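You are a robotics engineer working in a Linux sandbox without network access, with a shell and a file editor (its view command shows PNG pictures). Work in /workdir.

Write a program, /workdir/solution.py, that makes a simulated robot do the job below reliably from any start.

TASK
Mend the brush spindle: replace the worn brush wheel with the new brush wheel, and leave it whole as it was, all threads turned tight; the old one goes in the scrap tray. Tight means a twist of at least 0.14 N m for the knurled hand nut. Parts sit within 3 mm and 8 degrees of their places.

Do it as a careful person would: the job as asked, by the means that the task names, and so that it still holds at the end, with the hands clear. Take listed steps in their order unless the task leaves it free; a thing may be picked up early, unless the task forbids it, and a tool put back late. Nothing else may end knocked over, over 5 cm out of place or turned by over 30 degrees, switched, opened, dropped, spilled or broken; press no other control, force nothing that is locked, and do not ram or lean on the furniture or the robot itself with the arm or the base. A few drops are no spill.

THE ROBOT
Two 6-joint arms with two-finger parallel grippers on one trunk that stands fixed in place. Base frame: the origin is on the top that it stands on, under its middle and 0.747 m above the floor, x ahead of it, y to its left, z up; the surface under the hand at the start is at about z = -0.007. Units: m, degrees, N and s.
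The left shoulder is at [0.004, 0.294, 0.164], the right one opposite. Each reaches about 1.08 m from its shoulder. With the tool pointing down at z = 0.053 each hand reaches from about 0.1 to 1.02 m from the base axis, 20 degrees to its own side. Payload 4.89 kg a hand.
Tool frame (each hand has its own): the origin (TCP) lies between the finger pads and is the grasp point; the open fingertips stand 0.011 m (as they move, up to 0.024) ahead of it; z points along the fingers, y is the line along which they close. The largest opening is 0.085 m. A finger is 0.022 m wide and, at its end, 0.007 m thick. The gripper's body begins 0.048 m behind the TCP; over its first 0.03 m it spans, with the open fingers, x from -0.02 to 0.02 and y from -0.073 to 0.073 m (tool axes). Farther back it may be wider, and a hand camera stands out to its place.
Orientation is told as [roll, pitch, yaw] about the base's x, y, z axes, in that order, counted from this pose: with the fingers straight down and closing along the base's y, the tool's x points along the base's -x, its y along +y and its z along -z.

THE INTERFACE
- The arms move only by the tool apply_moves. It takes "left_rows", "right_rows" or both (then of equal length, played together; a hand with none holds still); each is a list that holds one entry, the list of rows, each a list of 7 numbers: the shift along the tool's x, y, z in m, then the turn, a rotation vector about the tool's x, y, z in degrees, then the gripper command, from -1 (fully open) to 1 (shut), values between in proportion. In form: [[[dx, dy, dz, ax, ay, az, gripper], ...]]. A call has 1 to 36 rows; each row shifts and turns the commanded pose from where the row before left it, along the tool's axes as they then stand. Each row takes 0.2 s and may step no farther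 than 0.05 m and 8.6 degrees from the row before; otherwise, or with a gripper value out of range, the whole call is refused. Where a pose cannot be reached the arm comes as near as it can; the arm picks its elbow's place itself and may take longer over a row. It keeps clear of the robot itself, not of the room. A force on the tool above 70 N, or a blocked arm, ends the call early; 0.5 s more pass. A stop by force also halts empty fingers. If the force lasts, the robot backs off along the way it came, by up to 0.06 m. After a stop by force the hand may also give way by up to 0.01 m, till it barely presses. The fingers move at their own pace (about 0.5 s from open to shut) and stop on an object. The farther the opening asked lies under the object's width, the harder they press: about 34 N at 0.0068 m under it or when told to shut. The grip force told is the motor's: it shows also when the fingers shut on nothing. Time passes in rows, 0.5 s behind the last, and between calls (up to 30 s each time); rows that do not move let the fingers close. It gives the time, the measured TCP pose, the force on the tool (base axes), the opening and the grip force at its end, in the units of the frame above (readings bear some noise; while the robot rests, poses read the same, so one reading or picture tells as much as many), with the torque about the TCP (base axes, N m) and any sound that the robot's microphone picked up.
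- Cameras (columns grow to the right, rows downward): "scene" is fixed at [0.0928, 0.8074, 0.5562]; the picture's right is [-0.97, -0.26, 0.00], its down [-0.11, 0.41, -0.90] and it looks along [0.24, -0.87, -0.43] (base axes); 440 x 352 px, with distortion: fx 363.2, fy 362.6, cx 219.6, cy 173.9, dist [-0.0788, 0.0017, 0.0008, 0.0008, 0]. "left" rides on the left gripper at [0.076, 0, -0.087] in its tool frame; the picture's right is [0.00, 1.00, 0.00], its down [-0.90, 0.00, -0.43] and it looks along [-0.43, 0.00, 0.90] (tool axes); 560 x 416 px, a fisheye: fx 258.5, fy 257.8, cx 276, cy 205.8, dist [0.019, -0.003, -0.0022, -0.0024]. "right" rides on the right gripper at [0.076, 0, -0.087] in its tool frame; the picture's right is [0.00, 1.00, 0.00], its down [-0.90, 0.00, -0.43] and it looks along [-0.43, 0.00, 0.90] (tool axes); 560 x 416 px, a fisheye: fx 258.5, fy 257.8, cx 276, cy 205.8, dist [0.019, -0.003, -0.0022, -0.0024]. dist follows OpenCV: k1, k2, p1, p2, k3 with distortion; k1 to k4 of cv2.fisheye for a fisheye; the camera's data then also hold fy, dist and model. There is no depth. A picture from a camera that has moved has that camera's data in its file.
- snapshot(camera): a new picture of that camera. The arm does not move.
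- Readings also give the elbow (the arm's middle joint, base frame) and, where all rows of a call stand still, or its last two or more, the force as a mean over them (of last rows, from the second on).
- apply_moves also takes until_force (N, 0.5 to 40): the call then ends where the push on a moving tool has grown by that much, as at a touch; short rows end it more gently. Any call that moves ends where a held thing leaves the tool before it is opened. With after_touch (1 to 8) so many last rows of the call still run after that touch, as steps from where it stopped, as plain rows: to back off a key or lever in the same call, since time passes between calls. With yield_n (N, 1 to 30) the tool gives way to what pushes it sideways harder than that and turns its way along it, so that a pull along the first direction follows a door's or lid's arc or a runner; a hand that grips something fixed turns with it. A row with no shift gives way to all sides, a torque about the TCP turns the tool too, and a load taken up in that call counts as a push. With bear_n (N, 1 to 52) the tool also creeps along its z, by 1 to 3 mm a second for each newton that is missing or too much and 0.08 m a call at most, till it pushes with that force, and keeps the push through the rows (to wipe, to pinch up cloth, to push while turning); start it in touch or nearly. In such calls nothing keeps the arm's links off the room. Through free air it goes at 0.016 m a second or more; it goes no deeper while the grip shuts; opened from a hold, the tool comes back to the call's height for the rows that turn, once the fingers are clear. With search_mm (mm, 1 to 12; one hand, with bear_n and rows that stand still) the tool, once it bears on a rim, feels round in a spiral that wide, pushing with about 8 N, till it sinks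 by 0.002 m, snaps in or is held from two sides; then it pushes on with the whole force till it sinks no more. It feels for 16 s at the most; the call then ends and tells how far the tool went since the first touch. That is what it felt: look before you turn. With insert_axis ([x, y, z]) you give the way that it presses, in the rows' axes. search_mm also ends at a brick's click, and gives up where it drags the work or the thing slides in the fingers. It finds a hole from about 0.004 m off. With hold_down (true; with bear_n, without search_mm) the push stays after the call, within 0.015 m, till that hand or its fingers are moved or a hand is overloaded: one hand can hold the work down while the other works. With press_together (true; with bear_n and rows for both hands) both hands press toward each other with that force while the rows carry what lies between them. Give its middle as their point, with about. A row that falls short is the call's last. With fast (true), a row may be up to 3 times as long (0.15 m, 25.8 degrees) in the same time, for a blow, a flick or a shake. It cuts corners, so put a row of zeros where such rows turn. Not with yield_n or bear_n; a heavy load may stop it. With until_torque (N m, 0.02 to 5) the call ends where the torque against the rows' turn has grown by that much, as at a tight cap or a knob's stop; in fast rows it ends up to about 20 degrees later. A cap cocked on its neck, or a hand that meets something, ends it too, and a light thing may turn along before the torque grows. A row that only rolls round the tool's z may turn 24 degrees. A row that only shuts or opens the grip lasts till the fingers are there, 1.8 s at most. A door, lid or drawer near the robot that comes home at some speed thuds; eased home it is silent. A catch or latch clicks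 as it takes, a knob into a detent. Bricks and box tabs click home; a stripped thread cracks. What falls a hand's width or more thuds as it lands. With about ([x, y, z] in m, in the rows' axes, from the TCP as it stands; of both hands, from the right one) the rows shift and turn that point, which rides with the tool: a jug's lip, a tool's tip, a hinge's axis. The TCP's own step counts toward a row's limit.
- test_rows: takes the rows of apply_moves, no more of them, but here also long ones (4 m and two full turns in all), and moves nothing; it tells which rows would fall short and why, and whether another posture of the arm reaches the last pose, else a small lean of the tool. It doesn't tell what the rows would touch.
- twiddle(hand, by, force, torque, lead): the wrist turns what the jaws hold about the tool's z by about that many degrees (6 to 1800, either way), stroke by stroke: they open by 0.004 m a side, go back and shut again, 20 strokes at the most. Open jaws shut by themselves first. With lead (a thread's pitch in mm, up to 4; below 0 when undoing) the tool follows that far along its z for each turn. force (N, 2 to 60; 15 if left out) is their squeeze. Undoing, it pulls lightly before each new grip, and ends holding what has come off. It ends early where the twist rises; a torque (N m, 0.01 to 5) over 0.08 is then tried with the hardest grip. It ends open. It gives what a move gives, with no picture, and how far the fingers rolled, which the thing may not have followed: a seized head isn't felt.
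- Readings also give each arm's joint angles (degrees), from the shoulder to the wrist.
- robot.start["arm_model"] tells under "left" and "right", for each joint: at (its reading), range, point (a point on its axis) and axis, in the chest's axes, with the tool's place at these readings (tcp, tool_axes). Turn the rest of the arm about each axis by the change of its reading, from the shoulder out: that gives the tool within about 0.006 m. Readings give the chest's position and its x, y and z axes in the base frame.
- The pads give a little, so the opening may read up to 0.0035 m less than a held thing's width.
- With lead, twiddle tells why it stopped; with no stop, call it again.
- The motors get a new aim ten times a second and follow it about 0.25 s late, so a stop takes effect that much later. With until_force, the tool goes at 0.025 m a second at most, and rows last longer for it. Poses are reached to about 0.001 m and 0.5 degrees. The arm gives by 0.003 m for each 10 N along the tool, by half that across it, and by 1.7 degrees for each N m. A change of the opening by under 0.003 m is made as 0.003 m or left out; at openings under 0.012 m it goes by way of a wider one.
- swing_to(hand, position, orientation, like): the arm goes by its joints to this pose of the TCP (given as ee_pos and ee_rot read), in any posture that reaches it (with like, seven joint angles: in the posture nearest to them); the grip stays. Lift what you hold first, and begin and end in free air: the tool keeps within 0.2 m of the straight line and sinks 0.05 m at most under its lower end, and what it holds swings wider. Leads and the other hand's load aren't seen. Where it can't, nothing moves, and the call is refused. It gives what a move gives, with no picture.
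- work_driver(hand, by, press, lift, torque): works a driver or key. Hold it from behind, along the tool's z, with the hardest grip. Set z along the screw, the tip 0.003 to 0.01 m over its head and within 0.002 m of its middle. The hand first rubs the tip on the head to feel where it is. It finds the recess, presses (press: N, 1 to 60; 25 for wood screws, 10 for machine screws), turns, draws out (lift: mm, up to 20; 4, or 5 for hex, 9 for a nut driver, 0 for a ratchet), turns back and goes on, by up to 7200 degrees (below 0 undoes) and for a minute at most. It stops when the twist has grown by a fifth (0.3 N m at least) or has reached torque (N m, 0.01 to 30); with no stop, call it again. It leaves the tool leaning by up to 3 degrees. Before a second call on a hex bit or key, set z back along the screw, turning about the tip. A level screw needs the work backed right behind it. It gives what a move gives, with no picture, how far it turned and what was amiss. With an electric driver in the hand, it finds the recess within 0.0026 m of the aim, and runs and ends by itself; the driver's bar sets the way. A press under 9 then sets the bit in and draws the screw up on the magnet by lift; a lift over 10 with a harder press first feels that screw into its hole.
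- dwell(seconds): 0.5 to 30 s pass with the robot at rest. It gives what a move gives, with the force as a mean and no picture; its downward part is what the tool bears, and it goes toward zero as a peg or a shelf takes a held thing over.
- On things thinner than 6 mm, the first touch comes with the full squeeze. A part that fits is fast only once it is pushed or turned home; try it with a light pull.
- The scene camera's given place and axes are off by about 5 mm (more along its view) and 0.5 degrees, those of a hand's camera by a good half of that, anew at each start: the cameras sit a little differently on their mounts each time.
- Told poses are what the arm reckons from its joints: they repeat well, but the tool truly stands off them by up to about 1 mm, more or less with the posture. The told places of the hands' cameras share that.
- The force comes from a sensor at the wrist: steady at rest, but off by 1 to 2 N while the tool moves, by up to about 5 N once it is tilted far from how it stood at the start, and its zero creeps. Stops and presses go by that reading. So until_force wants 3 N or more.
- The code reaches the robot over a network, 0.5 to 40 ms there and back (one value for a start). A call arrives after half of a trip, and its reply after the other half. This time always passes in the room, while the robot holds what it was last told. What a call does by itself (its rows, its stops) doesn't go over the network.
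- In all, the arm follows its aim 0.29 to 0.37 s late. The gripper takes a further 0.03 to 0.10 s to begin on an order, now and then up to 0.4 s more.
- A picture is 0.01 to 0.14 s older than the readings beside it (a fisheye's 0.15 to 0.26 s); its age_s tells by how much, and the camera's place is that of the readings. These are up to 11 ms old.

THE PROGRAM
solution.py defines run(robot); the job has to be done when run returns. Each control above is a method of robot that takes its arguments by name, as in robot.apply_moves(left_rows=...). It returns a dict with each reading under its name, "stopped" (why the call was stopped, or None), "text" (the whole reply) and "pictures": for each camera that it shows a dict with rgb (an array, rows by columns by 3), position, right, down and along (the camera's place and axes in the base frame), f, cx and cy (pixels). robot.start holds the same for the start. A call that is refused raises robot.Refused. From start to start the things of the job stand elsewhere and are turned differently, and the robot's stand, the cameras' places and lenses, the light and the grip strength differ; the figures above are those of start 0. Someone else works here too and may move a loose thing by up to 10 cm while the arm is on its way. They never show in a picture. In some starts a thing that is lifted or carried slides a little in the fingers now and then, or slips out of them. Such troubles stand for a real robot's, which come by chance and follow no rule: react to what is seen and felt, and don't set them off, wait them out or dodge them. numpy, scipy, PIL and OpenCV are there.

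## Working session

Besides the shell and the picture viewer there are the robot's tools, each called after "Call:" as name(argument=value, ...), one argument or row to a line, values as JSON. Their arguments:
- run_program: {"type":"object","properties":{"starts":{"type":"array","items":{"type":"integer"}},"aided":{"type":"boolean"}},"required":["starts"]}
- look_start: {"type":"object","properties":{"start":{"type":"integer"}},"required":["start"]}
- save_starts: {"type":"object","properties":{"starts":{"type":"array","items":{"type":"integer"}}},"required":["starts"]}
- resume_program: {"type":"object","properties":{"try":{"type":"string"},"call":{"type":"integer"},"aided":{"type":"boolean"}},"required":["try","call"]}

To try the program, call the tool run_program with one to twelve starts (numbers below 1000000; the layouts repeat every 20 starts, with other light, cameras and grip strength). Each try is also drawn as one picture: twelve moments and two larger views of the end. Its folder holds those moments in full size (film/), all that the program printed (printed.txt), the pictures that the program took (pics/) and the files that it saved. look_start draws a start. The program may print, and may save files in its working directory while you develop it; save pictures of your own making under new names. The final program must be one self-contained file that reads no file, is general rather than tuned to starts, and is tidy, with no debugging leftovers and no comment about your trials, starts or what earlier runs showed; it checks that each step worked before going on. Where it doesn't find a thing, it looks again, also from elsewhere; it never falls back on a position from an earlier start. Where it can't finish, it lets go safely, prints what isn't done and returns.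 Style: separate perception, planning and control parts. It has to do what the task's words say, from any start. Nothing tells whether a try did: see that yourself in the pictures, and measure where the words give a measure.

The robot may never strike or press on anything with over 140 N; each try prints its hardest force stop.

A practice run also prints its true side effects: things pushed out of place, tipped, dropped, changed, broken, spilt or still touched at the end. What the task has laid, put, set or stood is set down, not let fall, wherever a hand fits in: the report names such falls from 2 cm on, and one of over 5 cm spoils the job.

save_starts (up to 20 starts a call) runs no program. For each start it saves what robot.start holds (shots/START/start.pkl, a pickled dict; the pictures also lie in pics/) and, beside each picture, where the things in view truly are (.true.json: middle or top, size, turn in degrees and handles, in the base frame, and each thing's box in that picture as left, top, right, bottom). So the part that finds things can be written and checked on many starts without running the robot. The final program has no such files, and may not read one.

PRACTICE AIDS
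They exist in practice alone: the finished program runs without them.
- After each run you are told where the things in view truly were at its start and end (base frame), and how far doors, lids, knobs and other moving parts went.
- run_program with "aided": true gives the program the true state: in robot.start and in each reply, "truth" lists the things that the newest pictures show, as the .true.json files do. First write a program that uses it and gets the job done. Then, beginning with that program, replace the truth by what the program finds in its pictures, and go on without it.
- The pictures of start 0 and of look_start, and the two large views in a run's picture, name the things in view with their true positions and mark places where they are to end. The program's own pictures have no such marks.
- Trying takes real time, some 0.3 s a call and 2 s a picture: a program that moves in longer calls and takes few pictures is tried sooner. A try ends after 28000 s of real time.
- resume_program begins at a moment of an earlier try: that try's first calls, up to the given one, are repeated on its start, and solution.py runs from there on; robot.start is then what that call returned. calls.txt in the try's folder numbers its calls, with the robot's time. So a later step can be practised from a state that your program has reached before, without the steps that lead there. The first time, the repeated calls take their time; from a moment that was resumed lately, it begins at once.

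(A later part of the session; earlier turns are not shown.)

View /workdir/v/b.png

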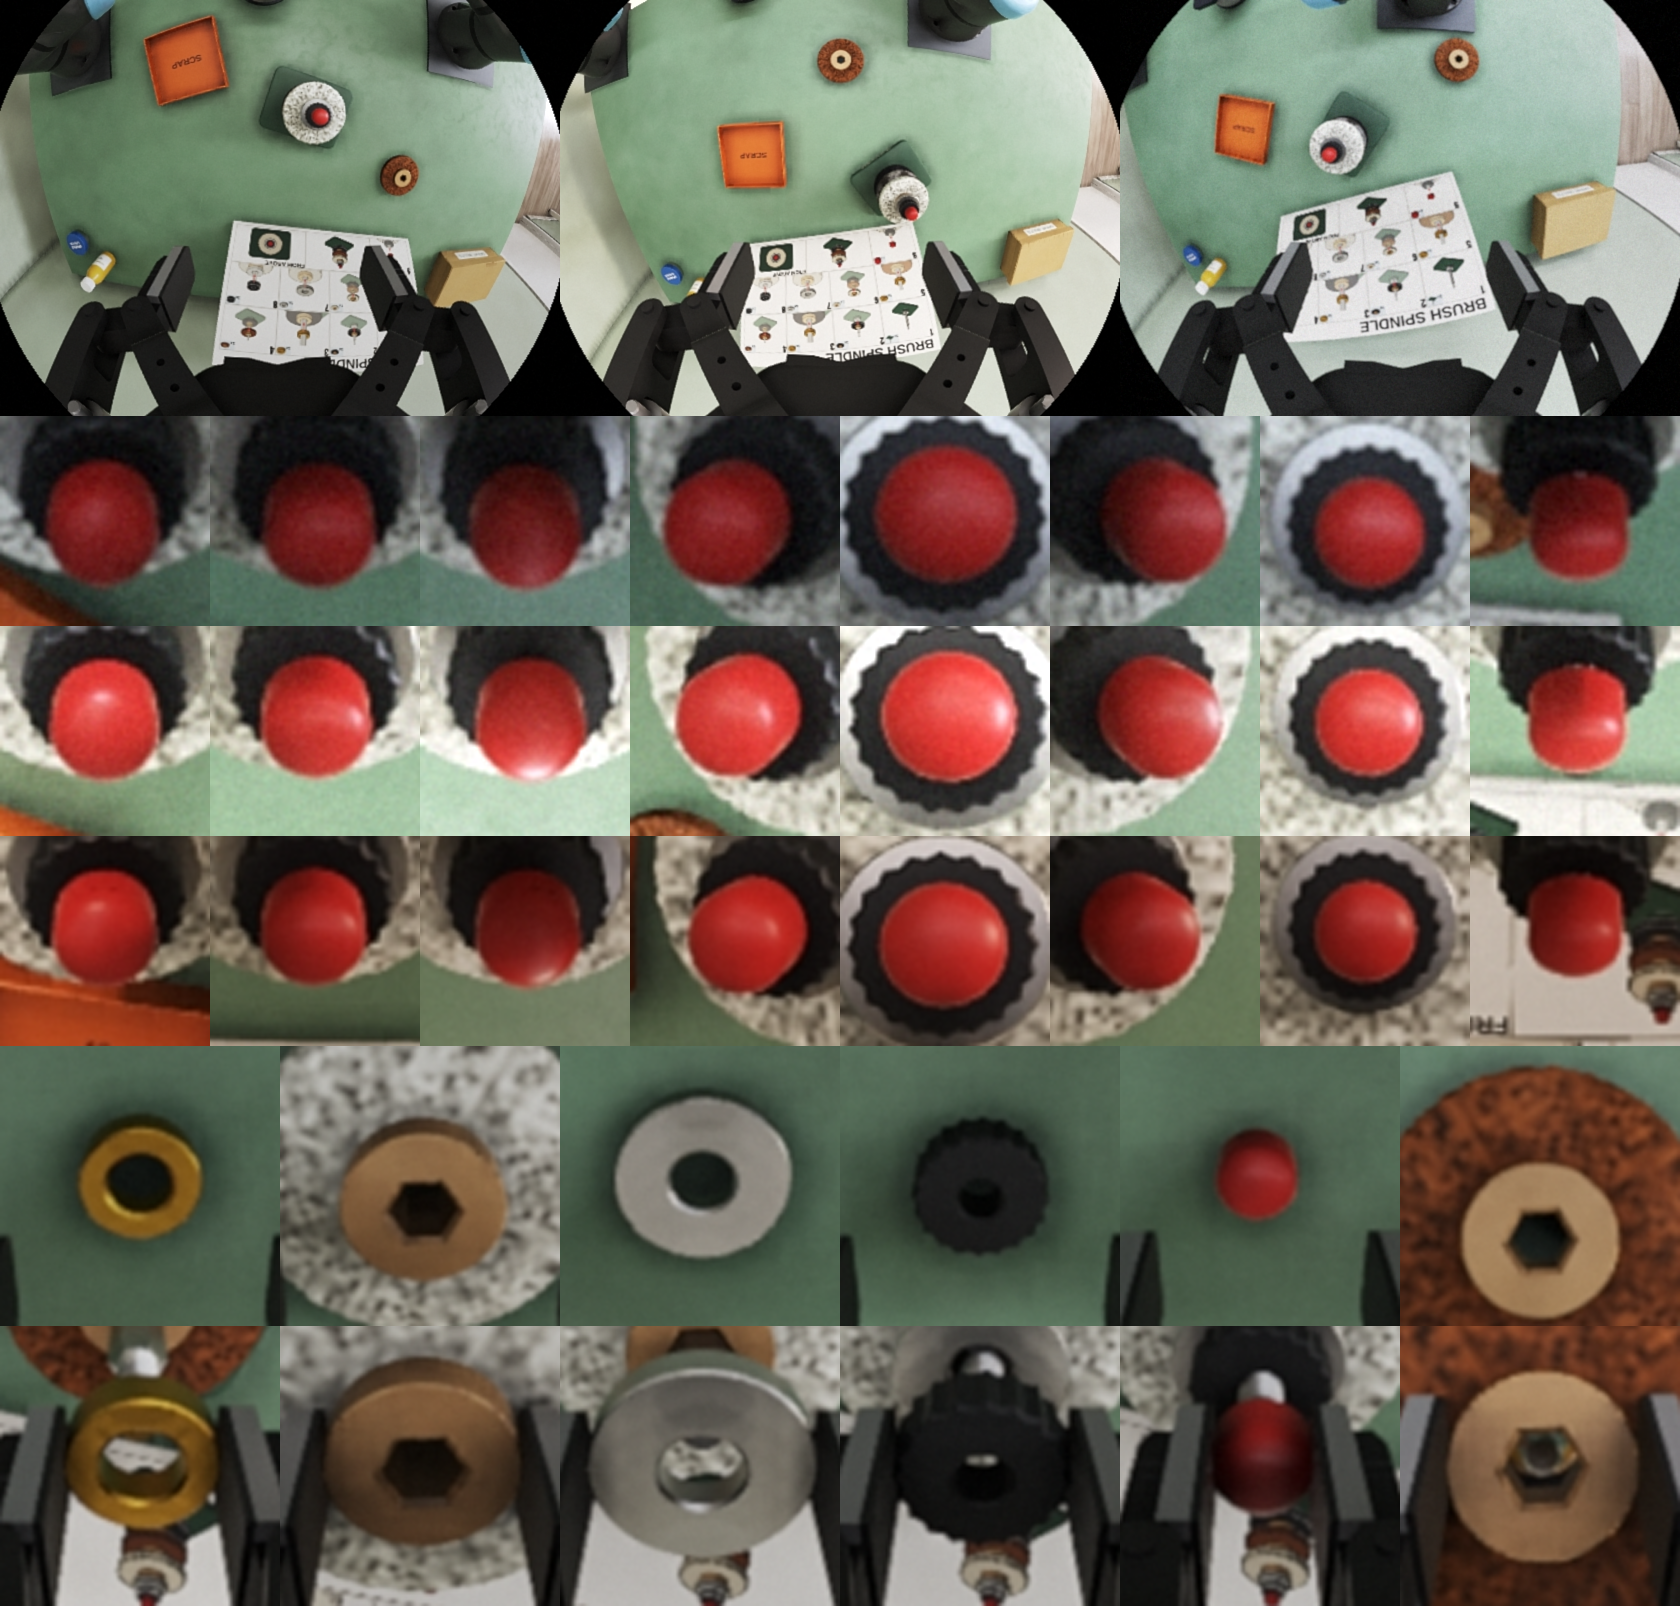

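```bash
cd /workdir && ls . src dev && cat src/a_head.py
```

```text
.:
dev
pics
runs
shots
solution.py
src
start0
v

dev:
e1.py
e2.py
e3.py
e4.py
e5.py
e6.py
e7.py
e8.py
lib.py
lib2.py
mont.py
pr.sh
t1.py

src:
a_head.py
b_see.py
"""Replace the worn brush wheel on the brush spindle.

The left hand takes off the end cap, the hand nut, the flange, the buffing wheel and the
spacer and parks them on the table, lays the worn wheel in the scrap tray, and builds the
stack up again with the new wheel. The right arm only moves out of the way.

Lengths are in metres, angles in degrees, places in the base frame unless told otherwise.
The place of a part is the middle of its underside, called its foot.
"""
from dataclasses import dataclass, replace
from itertools import combinations

import cv2
import numpy as np
from scipy import ndimage
from scipy.optimize import least_squares
from scipy.spatial import cKDTree
from scipy.spatial.transform import Rotation

# =======================================================================================
# The parts and the hand
# =======================================================================================


@dataclass(frozen=True)
class Part:
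    name: str
    radius: float          # outermost radius
    height: float
    seat: float            # height of its foot above the table when it is on the spindle
    width: float           # opening of the jaws that hold it
    tips: float            # height of the fingertips above its foot when it is held
    rims: tuple = ()       # (radius, height) of the circles that show on its upper face
    profile: tuple = ()    # (radius, height) of the circles that make its silhouette
    keyed: bool = False    # a wheel: hexagonal bore, held by its hub


CAP = Part("end cap", 0.0103, 0.016, 0.1677, 0.0197, 0.0012,
           profile=((0.0099, 0.0003), (0.0102, 0.0100), (0.0088, 0.0130), (0.0060, 0.0151),
                    (0.0020, 0.0160)))
NUT = Part("hand nut", 0.0175, 0.014, 0.1505, 0.0342, 0.0022,
           profile=((0.0168, 0.0005), (0.0168, 0.0135)))
FLANGE = Part("clamp flange", 0.0227, 0.009, 0.1408, 0.0448, 0.0010,
              rims=((0.0224, 0.009), (0.0090, 0.009)))
SPACER = Part("spacer", 0.0155, 0.011, 0.1049, 0.0303, 0.0026,
              rims=((0.0152, 0.011), (0.0088, 0.011)))
BUFFING = Part("buffing wheel", 0.0455, 0.025, 0.1158, 0.0385, 0.0162,
               rims=((0.0194, 0.025),), keyed=True)
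WORN = replace(BUFFING, name="worn brush wheel", seat=0.0799)
NEW = replace(WORN, name="new brush wheel")

PIN_TOP = 0.1757           # heights above the table
THREAD_TOP = 0.1597        # foot of the nut where its thread starts
PITCH = 0.0015
HEX_RADIUS = 0.0083        # middle of a hub to the flats of its bore, at the upper face
STAND_RADIUS = 0.097
STAND_PLATE = 0.016
TRAY_SIDE = 0.14
TRAY_FLOOR = 0.004
TRAY_RIM = 0.022

FULL_OPENING = 0.085
UP = np.array([0.0, 0.0, 1.0])
FINGERS_DOWN = np.diag([-1.0, 1.0, -1.0])


class Trouble(Exception):
    """A step did not work."""


def turn(vector):
    return Rotation.from_rotvec(np.asarray(vector, float), degrees=True).as_matrix()


def turn_between(first, second):
    """Rotation vector, in the first's axes, that leads from one orientation to another."""
    return Rotation.from_matrix(first.T @ second).as_rotvec(degrees=True)


def attitude(yaw=0.0, lean=0.0, roll=0.0):
    """Tool axes as columns. A positive lean brings the camera over the fingertips."""
    return Rotation.from_euler("xyz", [roll, lean, yaw], degrees=True).as_matrix() @ FINGERS_DOWN


def wrap(angle, period=360.0):
    return (angle + period / 2) % period - period / 2


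def unit(vectors):
    return vectors / np.maximum(np.linalg.norm(vectors, axis=-1, keepdims=True), 1e-12)


def at_height(place, z):
    return np.array([place[0], place[1], z], float)


def apart(first, second):
    """Level distance between two places."""
    return float(np.hypot(first[0] - second[0], first[1] - second[1]))


def fingertip_reach(opening):
    """How far the fingertips stand ahead of the TCP."""
    return float(np.interp(opening, [0.0, 0.02, 0.03, 0.04, 0.05, 0.06, 0.085],
                           [0.0237, 0.0240, 0.0233, 0.0224, 0.0207, 0.0186, 0.0106]))
```

```bash
cd /workdir && cat src/b_see.py && cat dev/t1.py
```

```text
# =======================================================================================
# Perception
# =======================================================================================


class View:
    """A picture of the hand's fisheye camera, with a correction for the camera's mount."""

    def __init__(self, picture, mount=np.zeros(6)):
        self.picture = picture
        self.rgb = cv2.GaussianBlur(np.asarray(picture["rgb"], np.float32), (0, 0), 0.7)
        self.focal = np.array([picture["f"], picture.get("fy", picture["f"])])
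        self.middle = np.array([picture["cx"], picture["cy"]])
        self.dist = np.asarray(picture["dist"], float)
        self.remount(mount)
        self.mat_level, self.mat_green = self._mat_colour()

    def _mat_colour(self):
        """Brightness and greenness of the table's mat, the yardstick for other colours."""
        colours = self.rgb[:int(self.middle[1]):4, ::4].reshape(-1, 3)
        red, green, blue = np.log(colours + 6.0).T
        mat = (green > red + 0.05) & (green > blue) & (colours[:, 1] > 40)
        if mat.sum() < 100:
            return 120.0, 0.2
        return np.median(colours[mat].mean(axis=1)), np.median((green - (red + blue) / 2)[mat])

    def remount(self, mount):
        """The mount's error is a shift and a rotation vector in the camera's axes."""
        told = np.column_stack([self.picture[key] for key in ("right", "down", "along")])
        self.position = np.asarray(self.picture["position"]) + told @ mount[:3]
        self.axes = told @ turn(mount[3:])

    def _bend(self, angle):
        return angle * (1 + sum(k * angle ** (2 * i + 2) for i, k in enumerate(self.dist)))

    def project(self, points):
        local = (np.asarray(points) - self.position) @ self.axes
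        off_axis = np.maximum(np.linalg.norm(local[..., :2], axis=-1, keepdims=True), 1e-9)
        angle = np.minimum(np.arctan2(off_axis, local[..., 2:]), 1.4)
        return self.middle + self.focal * local[..., :2] / off_axis * self._bend(angle)

    def ray(self, pixel):
        offset = (np.asarray(pixel) - self.middle) / self.focal
        angles = np.linspace(0, 1.4, 281)
        angle = np.interp(np.linalg.norm(offset), self._bend(angles), angles)
        return self.axes @ np.append(unit(offset) * np.sin(angle), np.cos(angle))

    def sample(self, pixels):
        flat = np.asarray(pixels, np.float32).reshape(-1, pixels.shape[-2], 2)
        colours = cv2.remap(self.rgb, flat, None, cv2.INTER_LINEAR,
                            borderMode=cv2.BORDER_REPLICATE)
        return colours.reshape(pixels.shape[:-1] + (3,))

    def shows(self, pixels):
        """Which pixels lie inside the lens's circle and clear of the open fingers."""
        across, down = np.moveaxis((pixels - self.middle) / self.focal, -1, 0)
        between_fingers = (np.abs(across) < 0.26) & (down < 0.48)
        return ((np.hypot(across, down) < 1.03) & (pixels[..., 1] > 1)
                & ((down < 0.09) | between_fingers))

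    def colours_at(self, points):
        pixels = self.project(points)
        return self.sample(pixels), self.shows(pixels)


def circle(radius, height, count):
    """Points and tangents of a circle round a part's axis."""
    angle = np.linspace(0, 2 * np.pi, count, endpoint=False)
    cos, sin = np.cos(angle), np.sin(angle)
    return (np.column_stack([radius * cos, radius * sin, np.full(count, height)]),
            np.column_stack([-sin, cos, np.zeros(count)]))


def edge_normals(view, points, tangents):
    pixels = view.project(points)
    along = unit(view.project(points + 1e-4 * tangents) - pixels)
    return pixels, np.stack([-along[..., 1], along[..., 0]], axis=-1)


def visible_edges(view, part, foot, axes, count=72):
    """Points and tangents, in the part's own axes, of the edges that the view should show."""
    edges = [circle(*rim, count if i == 0 else count // 2) for i, rim in enumerate(part.rims)]
    if part.profile:
        rings = np.array([circle(*ring, count)[0] for ring in part.profile])
        tangents = circle(1.0, 0.0, count)[1]
        pixels, normals = edge_normals(view, foot + rings @ axes.T, tangents @ axes.T)
        outermost = np.argmax(np.sum(pixels * normals[0], axis=-1), axis=0)
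        edges.append((rings[outermost, np.arange(count)], tangents))
    return np.vstack([e[0] for e in edges]), np.vstack([e[1] for e in edges])


def edge_strength(view, pixels, normals):
    """Change of colour across the pixels, scaled so that dark parts count like bright ones."""
    outer, inner = view.sample(pixels + 0.8 * normals), view.sample(pixels - 0.8 * normals)
    level = np.sqrt(np.mean(outer + inner, axis=-1) / 2 + 15)
    return np.linalg.norm(outer - inner, axis=-1), level


def best_shift(view, pixels, normals, reach):
    """The shift in pixels that lays an outline best on the picture's edges."""
    steps = np.arange(-reach, reach + 0.5)
    shifts = np.stack(np.meshgrid(steps, steps), axis=-1).reshape(-1, 2)
    change, level = edge_strength(view, pixels + shifts[:, None], normals)
    return shifts[np.argmax(np.tanh(change / level / 3.0).mean(axis=1))]


def nearest_edges(view, pixels, normals, reach):
    """Distance along each normal to the strongest edge nearby, and a weight for it."""
    steps = np.arange(-reach - 0.25, reach + 0.3, 0.25)
    change, level = edge_strength(view, pixels + steps[:, None, None] * normals, normals)
    inner = change[1:-1]
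    peaks = np.where((inner >= change[:-2]) & (inner >= change[2:]), inner, 0.0)
    best = np.argmax(peaks * np.exp(-0.5 * (steps[1:-1, None] / reach) ** 2), axis=0)
    columns = np.arange(len(pixels))
    contrast = peaks[best, columns] / level[best + 1, columns]
    return steps[best + 1], np.clip(contrast - 0.4, 0.0, 1.0)


@dataclass
class Sighting:
    foot: np.ndarray
    axes: np.ndarray
    support: float         # share of the outline that lies on edges of the picture


def fit_part(view, part, foot, shifts, reach, axes=np.eye(3), hinge=None, keep=None):
    """Fit a part's outline to the picture, searching `reach` metres round `foot`.

    It may move along the directions `shifts` and tip about the direction `hinge`.
    `keep` picks, from the outline's offsets from the foot, those that nothing hides.
    """
    shifts = np.asarray(shifts, float)
    top = np.array([0.0, 0.0, part.height])

    def pose(state):
        tipped = axes if hinge is None else turn(hinge * state[-1]) @ axes
        return foot + state[:len(shifts)] @ shifts / 1000 + (axes - tipped) @ top, tipped

    def outline(state):
        place, tipped = pose(state)
        points, tangents = visible_edges(view, part, place, tipped)
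        if keep is not None:
            kept = keep(points @ tipped.T)
            points, tangents = points[kept], tangents[kept]
        return (points, *edge_normals(view, place + points @ tipped.T, tangents @ tipped.T))

    def misfit(state, points, targets, normals, weights):
        place, tipped = pose(state)
        gaps = np.sum((view.project(place + points @ tipped.T) - targets) * normals, axis=1)
        return np.append(gaps * weights, 0.02 * state)

    state = np.zeros(len(shifts) + (hinge is not None))
    points, pixels, normals = outline(state)
    pixel_reach = min(60, round(reach * view.focal[0] / np.linalg.norm(foot - view.position)))
    pixels = pixels + best_shift(view, pixels, normals, pixel_reach)
    state = least_squares(misfit, state, args=(points, pixels, normals, 1.0)).x
    for window in (3.0, 2.0, 1.5):
        gaps, weights = nearest_edges(view, pixels, normals, window)
        state = least_squares(misfit, state, loss="cauchy", f_scale=0.6,
                              args=(points, pixels + gaps[:, None] * normals, normals, weights)).x
        points, pixels, normals = outline(state)
    gaps, weights = nearest_edges(view, pixels, normals, 2.5)
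    return Sighting(*pose(state), float(np.mean(weights * (np.abs(gaps) <= 1.0))))


def hexagon_angle(view, part, sighting):
    """Direction of a corner of a hub's bore, 0 to 60 degrees, and how clearly it stands out."""
    corners = np.arange(0.0, 60.0)
    facing = np.radians(corners[:, None] + 30 + 60 * np.arange(6))[..., None]
    outward = np.stack([np.cos(facing), np.sin(facing), 0 * facing], axis=-1)
    along = np.stack([-np.sin(facing), np.cos(facing), 0 * facing], axis=-1)
    spread = np.linspace(-0.5, 0.5, 9)[:, None]

    def brightness(radius):
        points = radius * (outward + spread * along) + part.height * UP
        colours = view.colours_at(sighting.foot + points @ sighting.axes.T)[0]
        return colours[..., 0].mean(axis=(1, 2))

    radii = HEX_RADIUS + np.linspace(-0.0012, 0.0008, 9)
    score = np.max([brightness(r + 0.0004) - brightness(r - 0.0004) for r in radii], axis=0)
    wave = np.mean(score * np.exp(1j * np.radians(6 * corners)))
    return np.degrees(np.angle(wave)) / 6 % 60, abs(wave) / max(score.mean(), 3.0)


def ramp(value, low, high):
    return np.clip((value - low) / (high - low), 0.0, 1.0)


def tint(view, colours, name):
    """How well colours, 0 to 1, match a named surface."""
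    red, green, blue = np.moveaxis(np.log(colours + 6.0), -1, 0)
    warm, yellow = red - green, green - blue
    greenness = (yellow - warm) / 2
    light = colours.mean(axis=-1) / view.mat_level
    mat = ramp(greenness / view.mat_green, 0.3, 0.55) * ramp(warm, 0.02, -0.04)
    grey = (1 - mat) * ramp(warm, 0.35, 0.22) * ramp(yellow, 0.45, 0.3)
    return {
        "mat": mat * ramp(light, 0.3, 0.4),
        "red": ramp(warm, 0.3, 0.55) * ramp(yellow, 0.45, 0.25),
        "rust": ramp(warm, 0.25, 0.45) * ramp(yellow, 0.1, 0.3),
        "wood": ramp(warm + yellow, 0.15, 0.3) * ramp(warm, 0.7, 0.5) * ramp(warm, -0.03, 0.03),
        "brass": ramp(yellow, 0.3, 0.55) * ramp(warm, 0.65, 0.5) * ramp(warm, -0.08, 0.0),
        "pale": grey * ramp(light, 0.45, 0.7),
        "dark": (1 - mat * ramp(light, 0.2, 0.35)) * ramp(warm, 0.35, 0.22) * ramp(light, 0.9, 0.65),
        "grey": grey,
    }[name]


# Rings by which a part is known from above: inner and outer radius, height above its foot,
# surface, and whether that surface is wanted (1) or counts against it (below 0).
LOOKS = {
    CAP: ((0.0, 0.009, 0.010, "red", 1), (0.014, 0.020, 0.010, "red", -1)),
    NUT: ((0.007, 0.016, 0.012, "dark", 1), (0.022, 0.028, 0.008, "dark", -0.9)),
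    FLANGE: ((0.011, 0.021, 0.009, "pale", 1), (0.026, 0.032, 0.007, "pale", -1)),
    SPACER: ((0.009, 0.015, 0.011, "brass", 1), (0.020, 0.026, 0.008, "brass", -1)),
    BUFFING: ((0.024, 0.043, 0.015, "pale", 1), (0.011, 0.018, 0.025, "wood", 1),
              (0.051, 0.058, 0.010, "pale", -0.7)),
    WORN: ((0.024, 0.043, 0.015, "grey", 1), (0.011, 0.018, 0.025, "wood", 1),
           (0.024, 0.043, 0.015, "pale", -0.8)),
    NEW: ((0.024, 0.043, 0.015, "rust", 1), (0.011, 0.018, 0.025, "wood", 1),
          (0.051, 0.058, 0.010, "rust", -0.5)),
}
WORK_LOW, WORK_HIGH = np.array([-0.05, -0.5]), np.array([0.85, 0.75])


class Grid:
    """Square cells on a level plane."""

    def __init__(self, low, high, step):
        self.step = step
        axes = [np.arange(a, b, step) for a, b in zip(low, high)]
        self.xy = np.stack(np.meshgrid(*axes, indexing="ij"), axis=-1)

    @classmethod
    def around(cls, place, reach, step):
        return cls(place[:2] - reach, place[:2] + reach, step)

    def distance(self, place):
        return np.linalg.norm(self.xy - place[:2], axis=-1)

    def tint(self, view, z, name):
        """The match of each cell with a surface, and which cells the view shows."""
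        colours, shown = view.colours_at(np.dstack([self.xy, np.full(self.xy.shape[:2], z)]))
        return (tint(view, colours, name) * shown).astype(np.float32), shown

    def mean_under(self, values, reach, shape):
        """Mean of the values under a shape, given by a test of x and y, laid on each cell."""
        cells = int(reach / self.step) + 1
        kernel = shape(*np.mgrid[-cells:cells + 1, -cells:cells + 1] * self.step)
        return cv2.filter2D(values, -1, kernel / kernel.sum(), borderType=cv2.BORDER_CONSTANT)

    def peaks(self, score, least, count):
        tops = (score == ndimage.maximum_filter(score, int(0.03 / self.step))) & (score > least)
        found = []
        for index in np.argsort(-score[tops]):
            place = self.xy[tops][index]
            if len(found) < count and all(apart(place, other) > 0.015 for _, other in found):
                near = (self.distance(place) < 0.012) & (score > 0.9 * score[tops][index])
                found.append((float(score[tops][index]), self.xy[near].mean(axis=0)))
        return found


def spot_part(view, part, z, grid, count=1):
    """Likely places of a part with its foot at height z, as (score, foot), best first."""
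    score = 1.0
    for inner, outer, height, name, wanted in LOOKS[part]:
        share = grid.mean_under(grid.tint(view, z + height, name)[0], outer,
                                lambda x, y: (np.hypot(x, y) >= inner) & (np.hypot(x, y) <= outer))
        score = score * (share if wanted > 0 else 1 + wanted * share)
    return [(value, at_height(place, z)) for value, place in grid.peaks(score, 0.2, count)]


def locate_part(view, part, foot, reach, shifts=np.eye(3)[:2]):
    """A part that stands upright within reach of `foot`, known by colour and outline, or None."""
    grid = Grid.around(foot, reach + part.radius + 0.015, 0.001)
    for _, place in spot_part(view, part, foot[2], grid, 3):
        if apart(place, foot) < reach:
            seen = fit_part(view, part, place, shifts, 0.004)
            if seen.support > 0.55:
                return seen
    return None


def find_spindle(views):
    """Foot of the end cap: the red knob on a pale wheel on which the sight lines agree."""
    rough = CAP.seat
    grid = Grid(WORK_LOW, WORK_HIGH, 0.002)
    lines = [(view, unit(foot + 0.01 * UP - view.position))
             for view in views for _, foot in spot_part(view, CAP, rough, grid, 4)]
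    wheel = circle(0.036, BUFFING.seat + 0.015 - CAP.seat - 0.01, 24)[0]
    best, found = 0.9, None
    for pair in combinations(lines, 2):
        if np.linalg.norm(np.cross(pair[0][1], pair[1][1])) < 0.1:
            continue
        across = [np.eye(3) - np.outer(ray, ray) for _, ray in pair]
        point = np.linalg.solve(sum(across), sum(a @ v.position for a, (v, _) in zip(across, pair)))
        if abs(point[2] - 0.01 - rough) > 0.04:
            continue
        score = sum(tint(view, view.colours_at(point + wheel)[0], "pale").mean()
                    for view, ray in lines
                    if np.linalg.norm(np.cross(ray, point - view.position)) < 0.006)
        if score > best:
            best, found = score, point - 0.01 * UP
    return found


def find_tray(views, table):
    """Middle of the scrap tray's floor and the direction of a side, or None."""
    grid = Grid(WORK_LOW, WORK_HIGH, 0.003)
    orange = np.max([grid.tint(view, table + 0.015, "rust")[0] for view in views], axis=0)
    half = TRAY_SIDE / 2
    best, found = 0.4, None
    for yaw in range(0, 90, 5):
        cos, sin = np.cos(np.radians(yaw)), np.sin(np.radians(yaw))

        def frame(middle, width):
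            return grid.mean_under(orange, 0.125, lambda x, y: np.abs(np.maximum(
                np.abs(x * cos + y * sin), np.abs(y * cos - x * sin)) - middle) < width / 2)

        for score, place in grid.peaks(frame(half - 0.009, 0.018) - frame(half + 0.008, 0.014),
                                       best, 1):
            best, found = score, (at_height(place, table + TRAY_FLOOR), yaw)
    return found


def bare_table(views, table):
    """A grid, and the cells of it in which some view shows the table's mat."""
    grid = Grid(WORK_LOW, WORK_HIGH, 0.005)
    bare = np.max([grid.tint(view, table, "mat")[0] for view in views], axis=0) > 0.5
    labels, _ = ndimage.label(ndimage.binary_opening(ndimage.median_filter(bare, 3)))
    sizes = np.bincount(labels.ravel(), minlength=2)
    return grid, labels == 1 + np.argmax(sizes[1:])


def calibrate(views, foot):
    """The error of the camera's mount and the end cap's foot, from views all round it."""
    spread = np.array([0.005] * 3 + [0.6] * 3)
    mount = np.zeros(6)
    middle = 0.008 * UP
    for reach in (0.03, 0.006):
        sights = []
        for view in views:
            view.remount(mount)
            across = np.linalg.svd((foot - view.position)[None])[2][1:]
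            seen = locate_part(view, CAP, foot, reach, across)
            if seen:
                sights.append((view, view.project(seen.foot + middle)))
        if len(sights) < 5:
            raise Trouble("the end cap was not seen from enough sides")

        def misses(state):
            rows = [0.3 * state[:6]]
            for view, pixel in sights:
                view.remount(state[:6] * spread)
                aim = foot + middle + state[6:] / 1000 - view.position
                rows.append(np.cross(view.ray(pixel), aim) / 0.0003)
            return np.concatenate(rows)

        result = least_squares(misses, np.zeros(9), loss="soft_l1")
        mount, foot = result.x[:6] * spread, foot + result.x[6:] / 1000
    if np.median(np.linalg.norm(result.fun[6:].reshape(-1, 3), axis=1)) > 2.0:
        raise Trouble("the views of the end cap do not agree")
    return mount, foot


import pickle,sys,time
exec(open('src/a_head.py').read()+open('src/b_see.py').read())
np.set_printoptions(precision=2,suppress=True,linewidth=170)
def tr(d,n): return [t for t in d['truth'] if t['name']==n][0]
maps=[]
for s in [0, 1, 3, 5, 10, 11, 16, 17, 18, 19]:
    P=[pickle.load(open(f'runs/009_start{s}/cal{i}.pkl','rb')) for i in range(9)]
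    c=np.array(tr(P[0],'end cap')['centre'])-[0,0,0.008]
    SP=[pickle.load(open(f'runs/009_start{s}/sv{i}.pkl','rb')) for i in range(3)]; SV=[View(p) for p in SP]; t=time.time()
    g=find_spindle(SV); t1=time.time()-t
    V=[View(p) for p in P]; t=time.time()
    m,f=calibrate([V[i] for i in (0,1,2,3,4,6,7)],g); t2=time.time()-t
    for v in SV: v.remount(m)
    t=time.time(); z=f[2]-CAP.seat; tray=find_tray(SV,z); t3=time.time()-t
    T={t['name']:t for p in SP for t in p['truth']}
    nw=[spot_part(v,NEW,z,Grid(WORK_LOW,WORK_HIGH,0.003),2) for v in SV]
    print(s,(g-c)*1000,(f-c)*1000,'tray',(tray[0]-T['scrap tray inside']['top'])[:2]*1000,wrap(tray[1]-T['scrap tray inside']['yaw'],90),[[(round(a,2),round(apart(b,T['new brush wheel']['centre'])*1000)) for a,b in x] for x in nw],np.round([t1,t2,t3],1))
    maps.append(bare_table(SV,z)[1])
    if s==0: M=m; print(f)
cv2.imwrite('v/b.png',np.vstack([np.hstack(maps[:5]),np.hstack(maps[5:])]).astype(np.uint8)*255)
a='runs/007_start0/'
for f,part,n in ((a+'ov_bras',SPACER,'brass spacer'),(a+'ov_buff',BUFFING,'buffing wheel'),(a+'ov_clam',FLANGE,'clamp flange'),(a+'ov_knur',NUT,'knurled hand nut'),('runs/008_start0/ov_cap',CAP,'end cap'),(a+'n0',NEW,'new brush wheel'),(a+'n3',NEW,'new brush wheel'),(a+'w3',WORN,'worn brush wheel'),(a+'w5',WORN,'worn brush wheel')):
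  for g in dict.fromkeys([f,f.replace('ov_','top_'),f.replace('ov_','held_')]):
    d=pickle.load(open(g+'.pkl','rb')); t=tr(d,n); v=View(d,M); c=np.array(t['centre'])-[0,0,part.height/2]
    if c[2]<-0.005: c[2]=-0.0074
    x=fit_part(v,part,c,np.eye(3)[:2],0.01); y=fit_part(v,part,c,np.eye(3),0.01,hinge=np.array([0,1.,0]))
    print(g[-10:],(x.foot-c)*1000,round(x.support,2),'|',(y.foot-c)*1000,round(y.support,2),np.degrees(y.axes[0,2]).round(1),(np.round(hexagon_angle(v,part,x),2),(t['yaw']+30)%60) if part.keyed else '')
```

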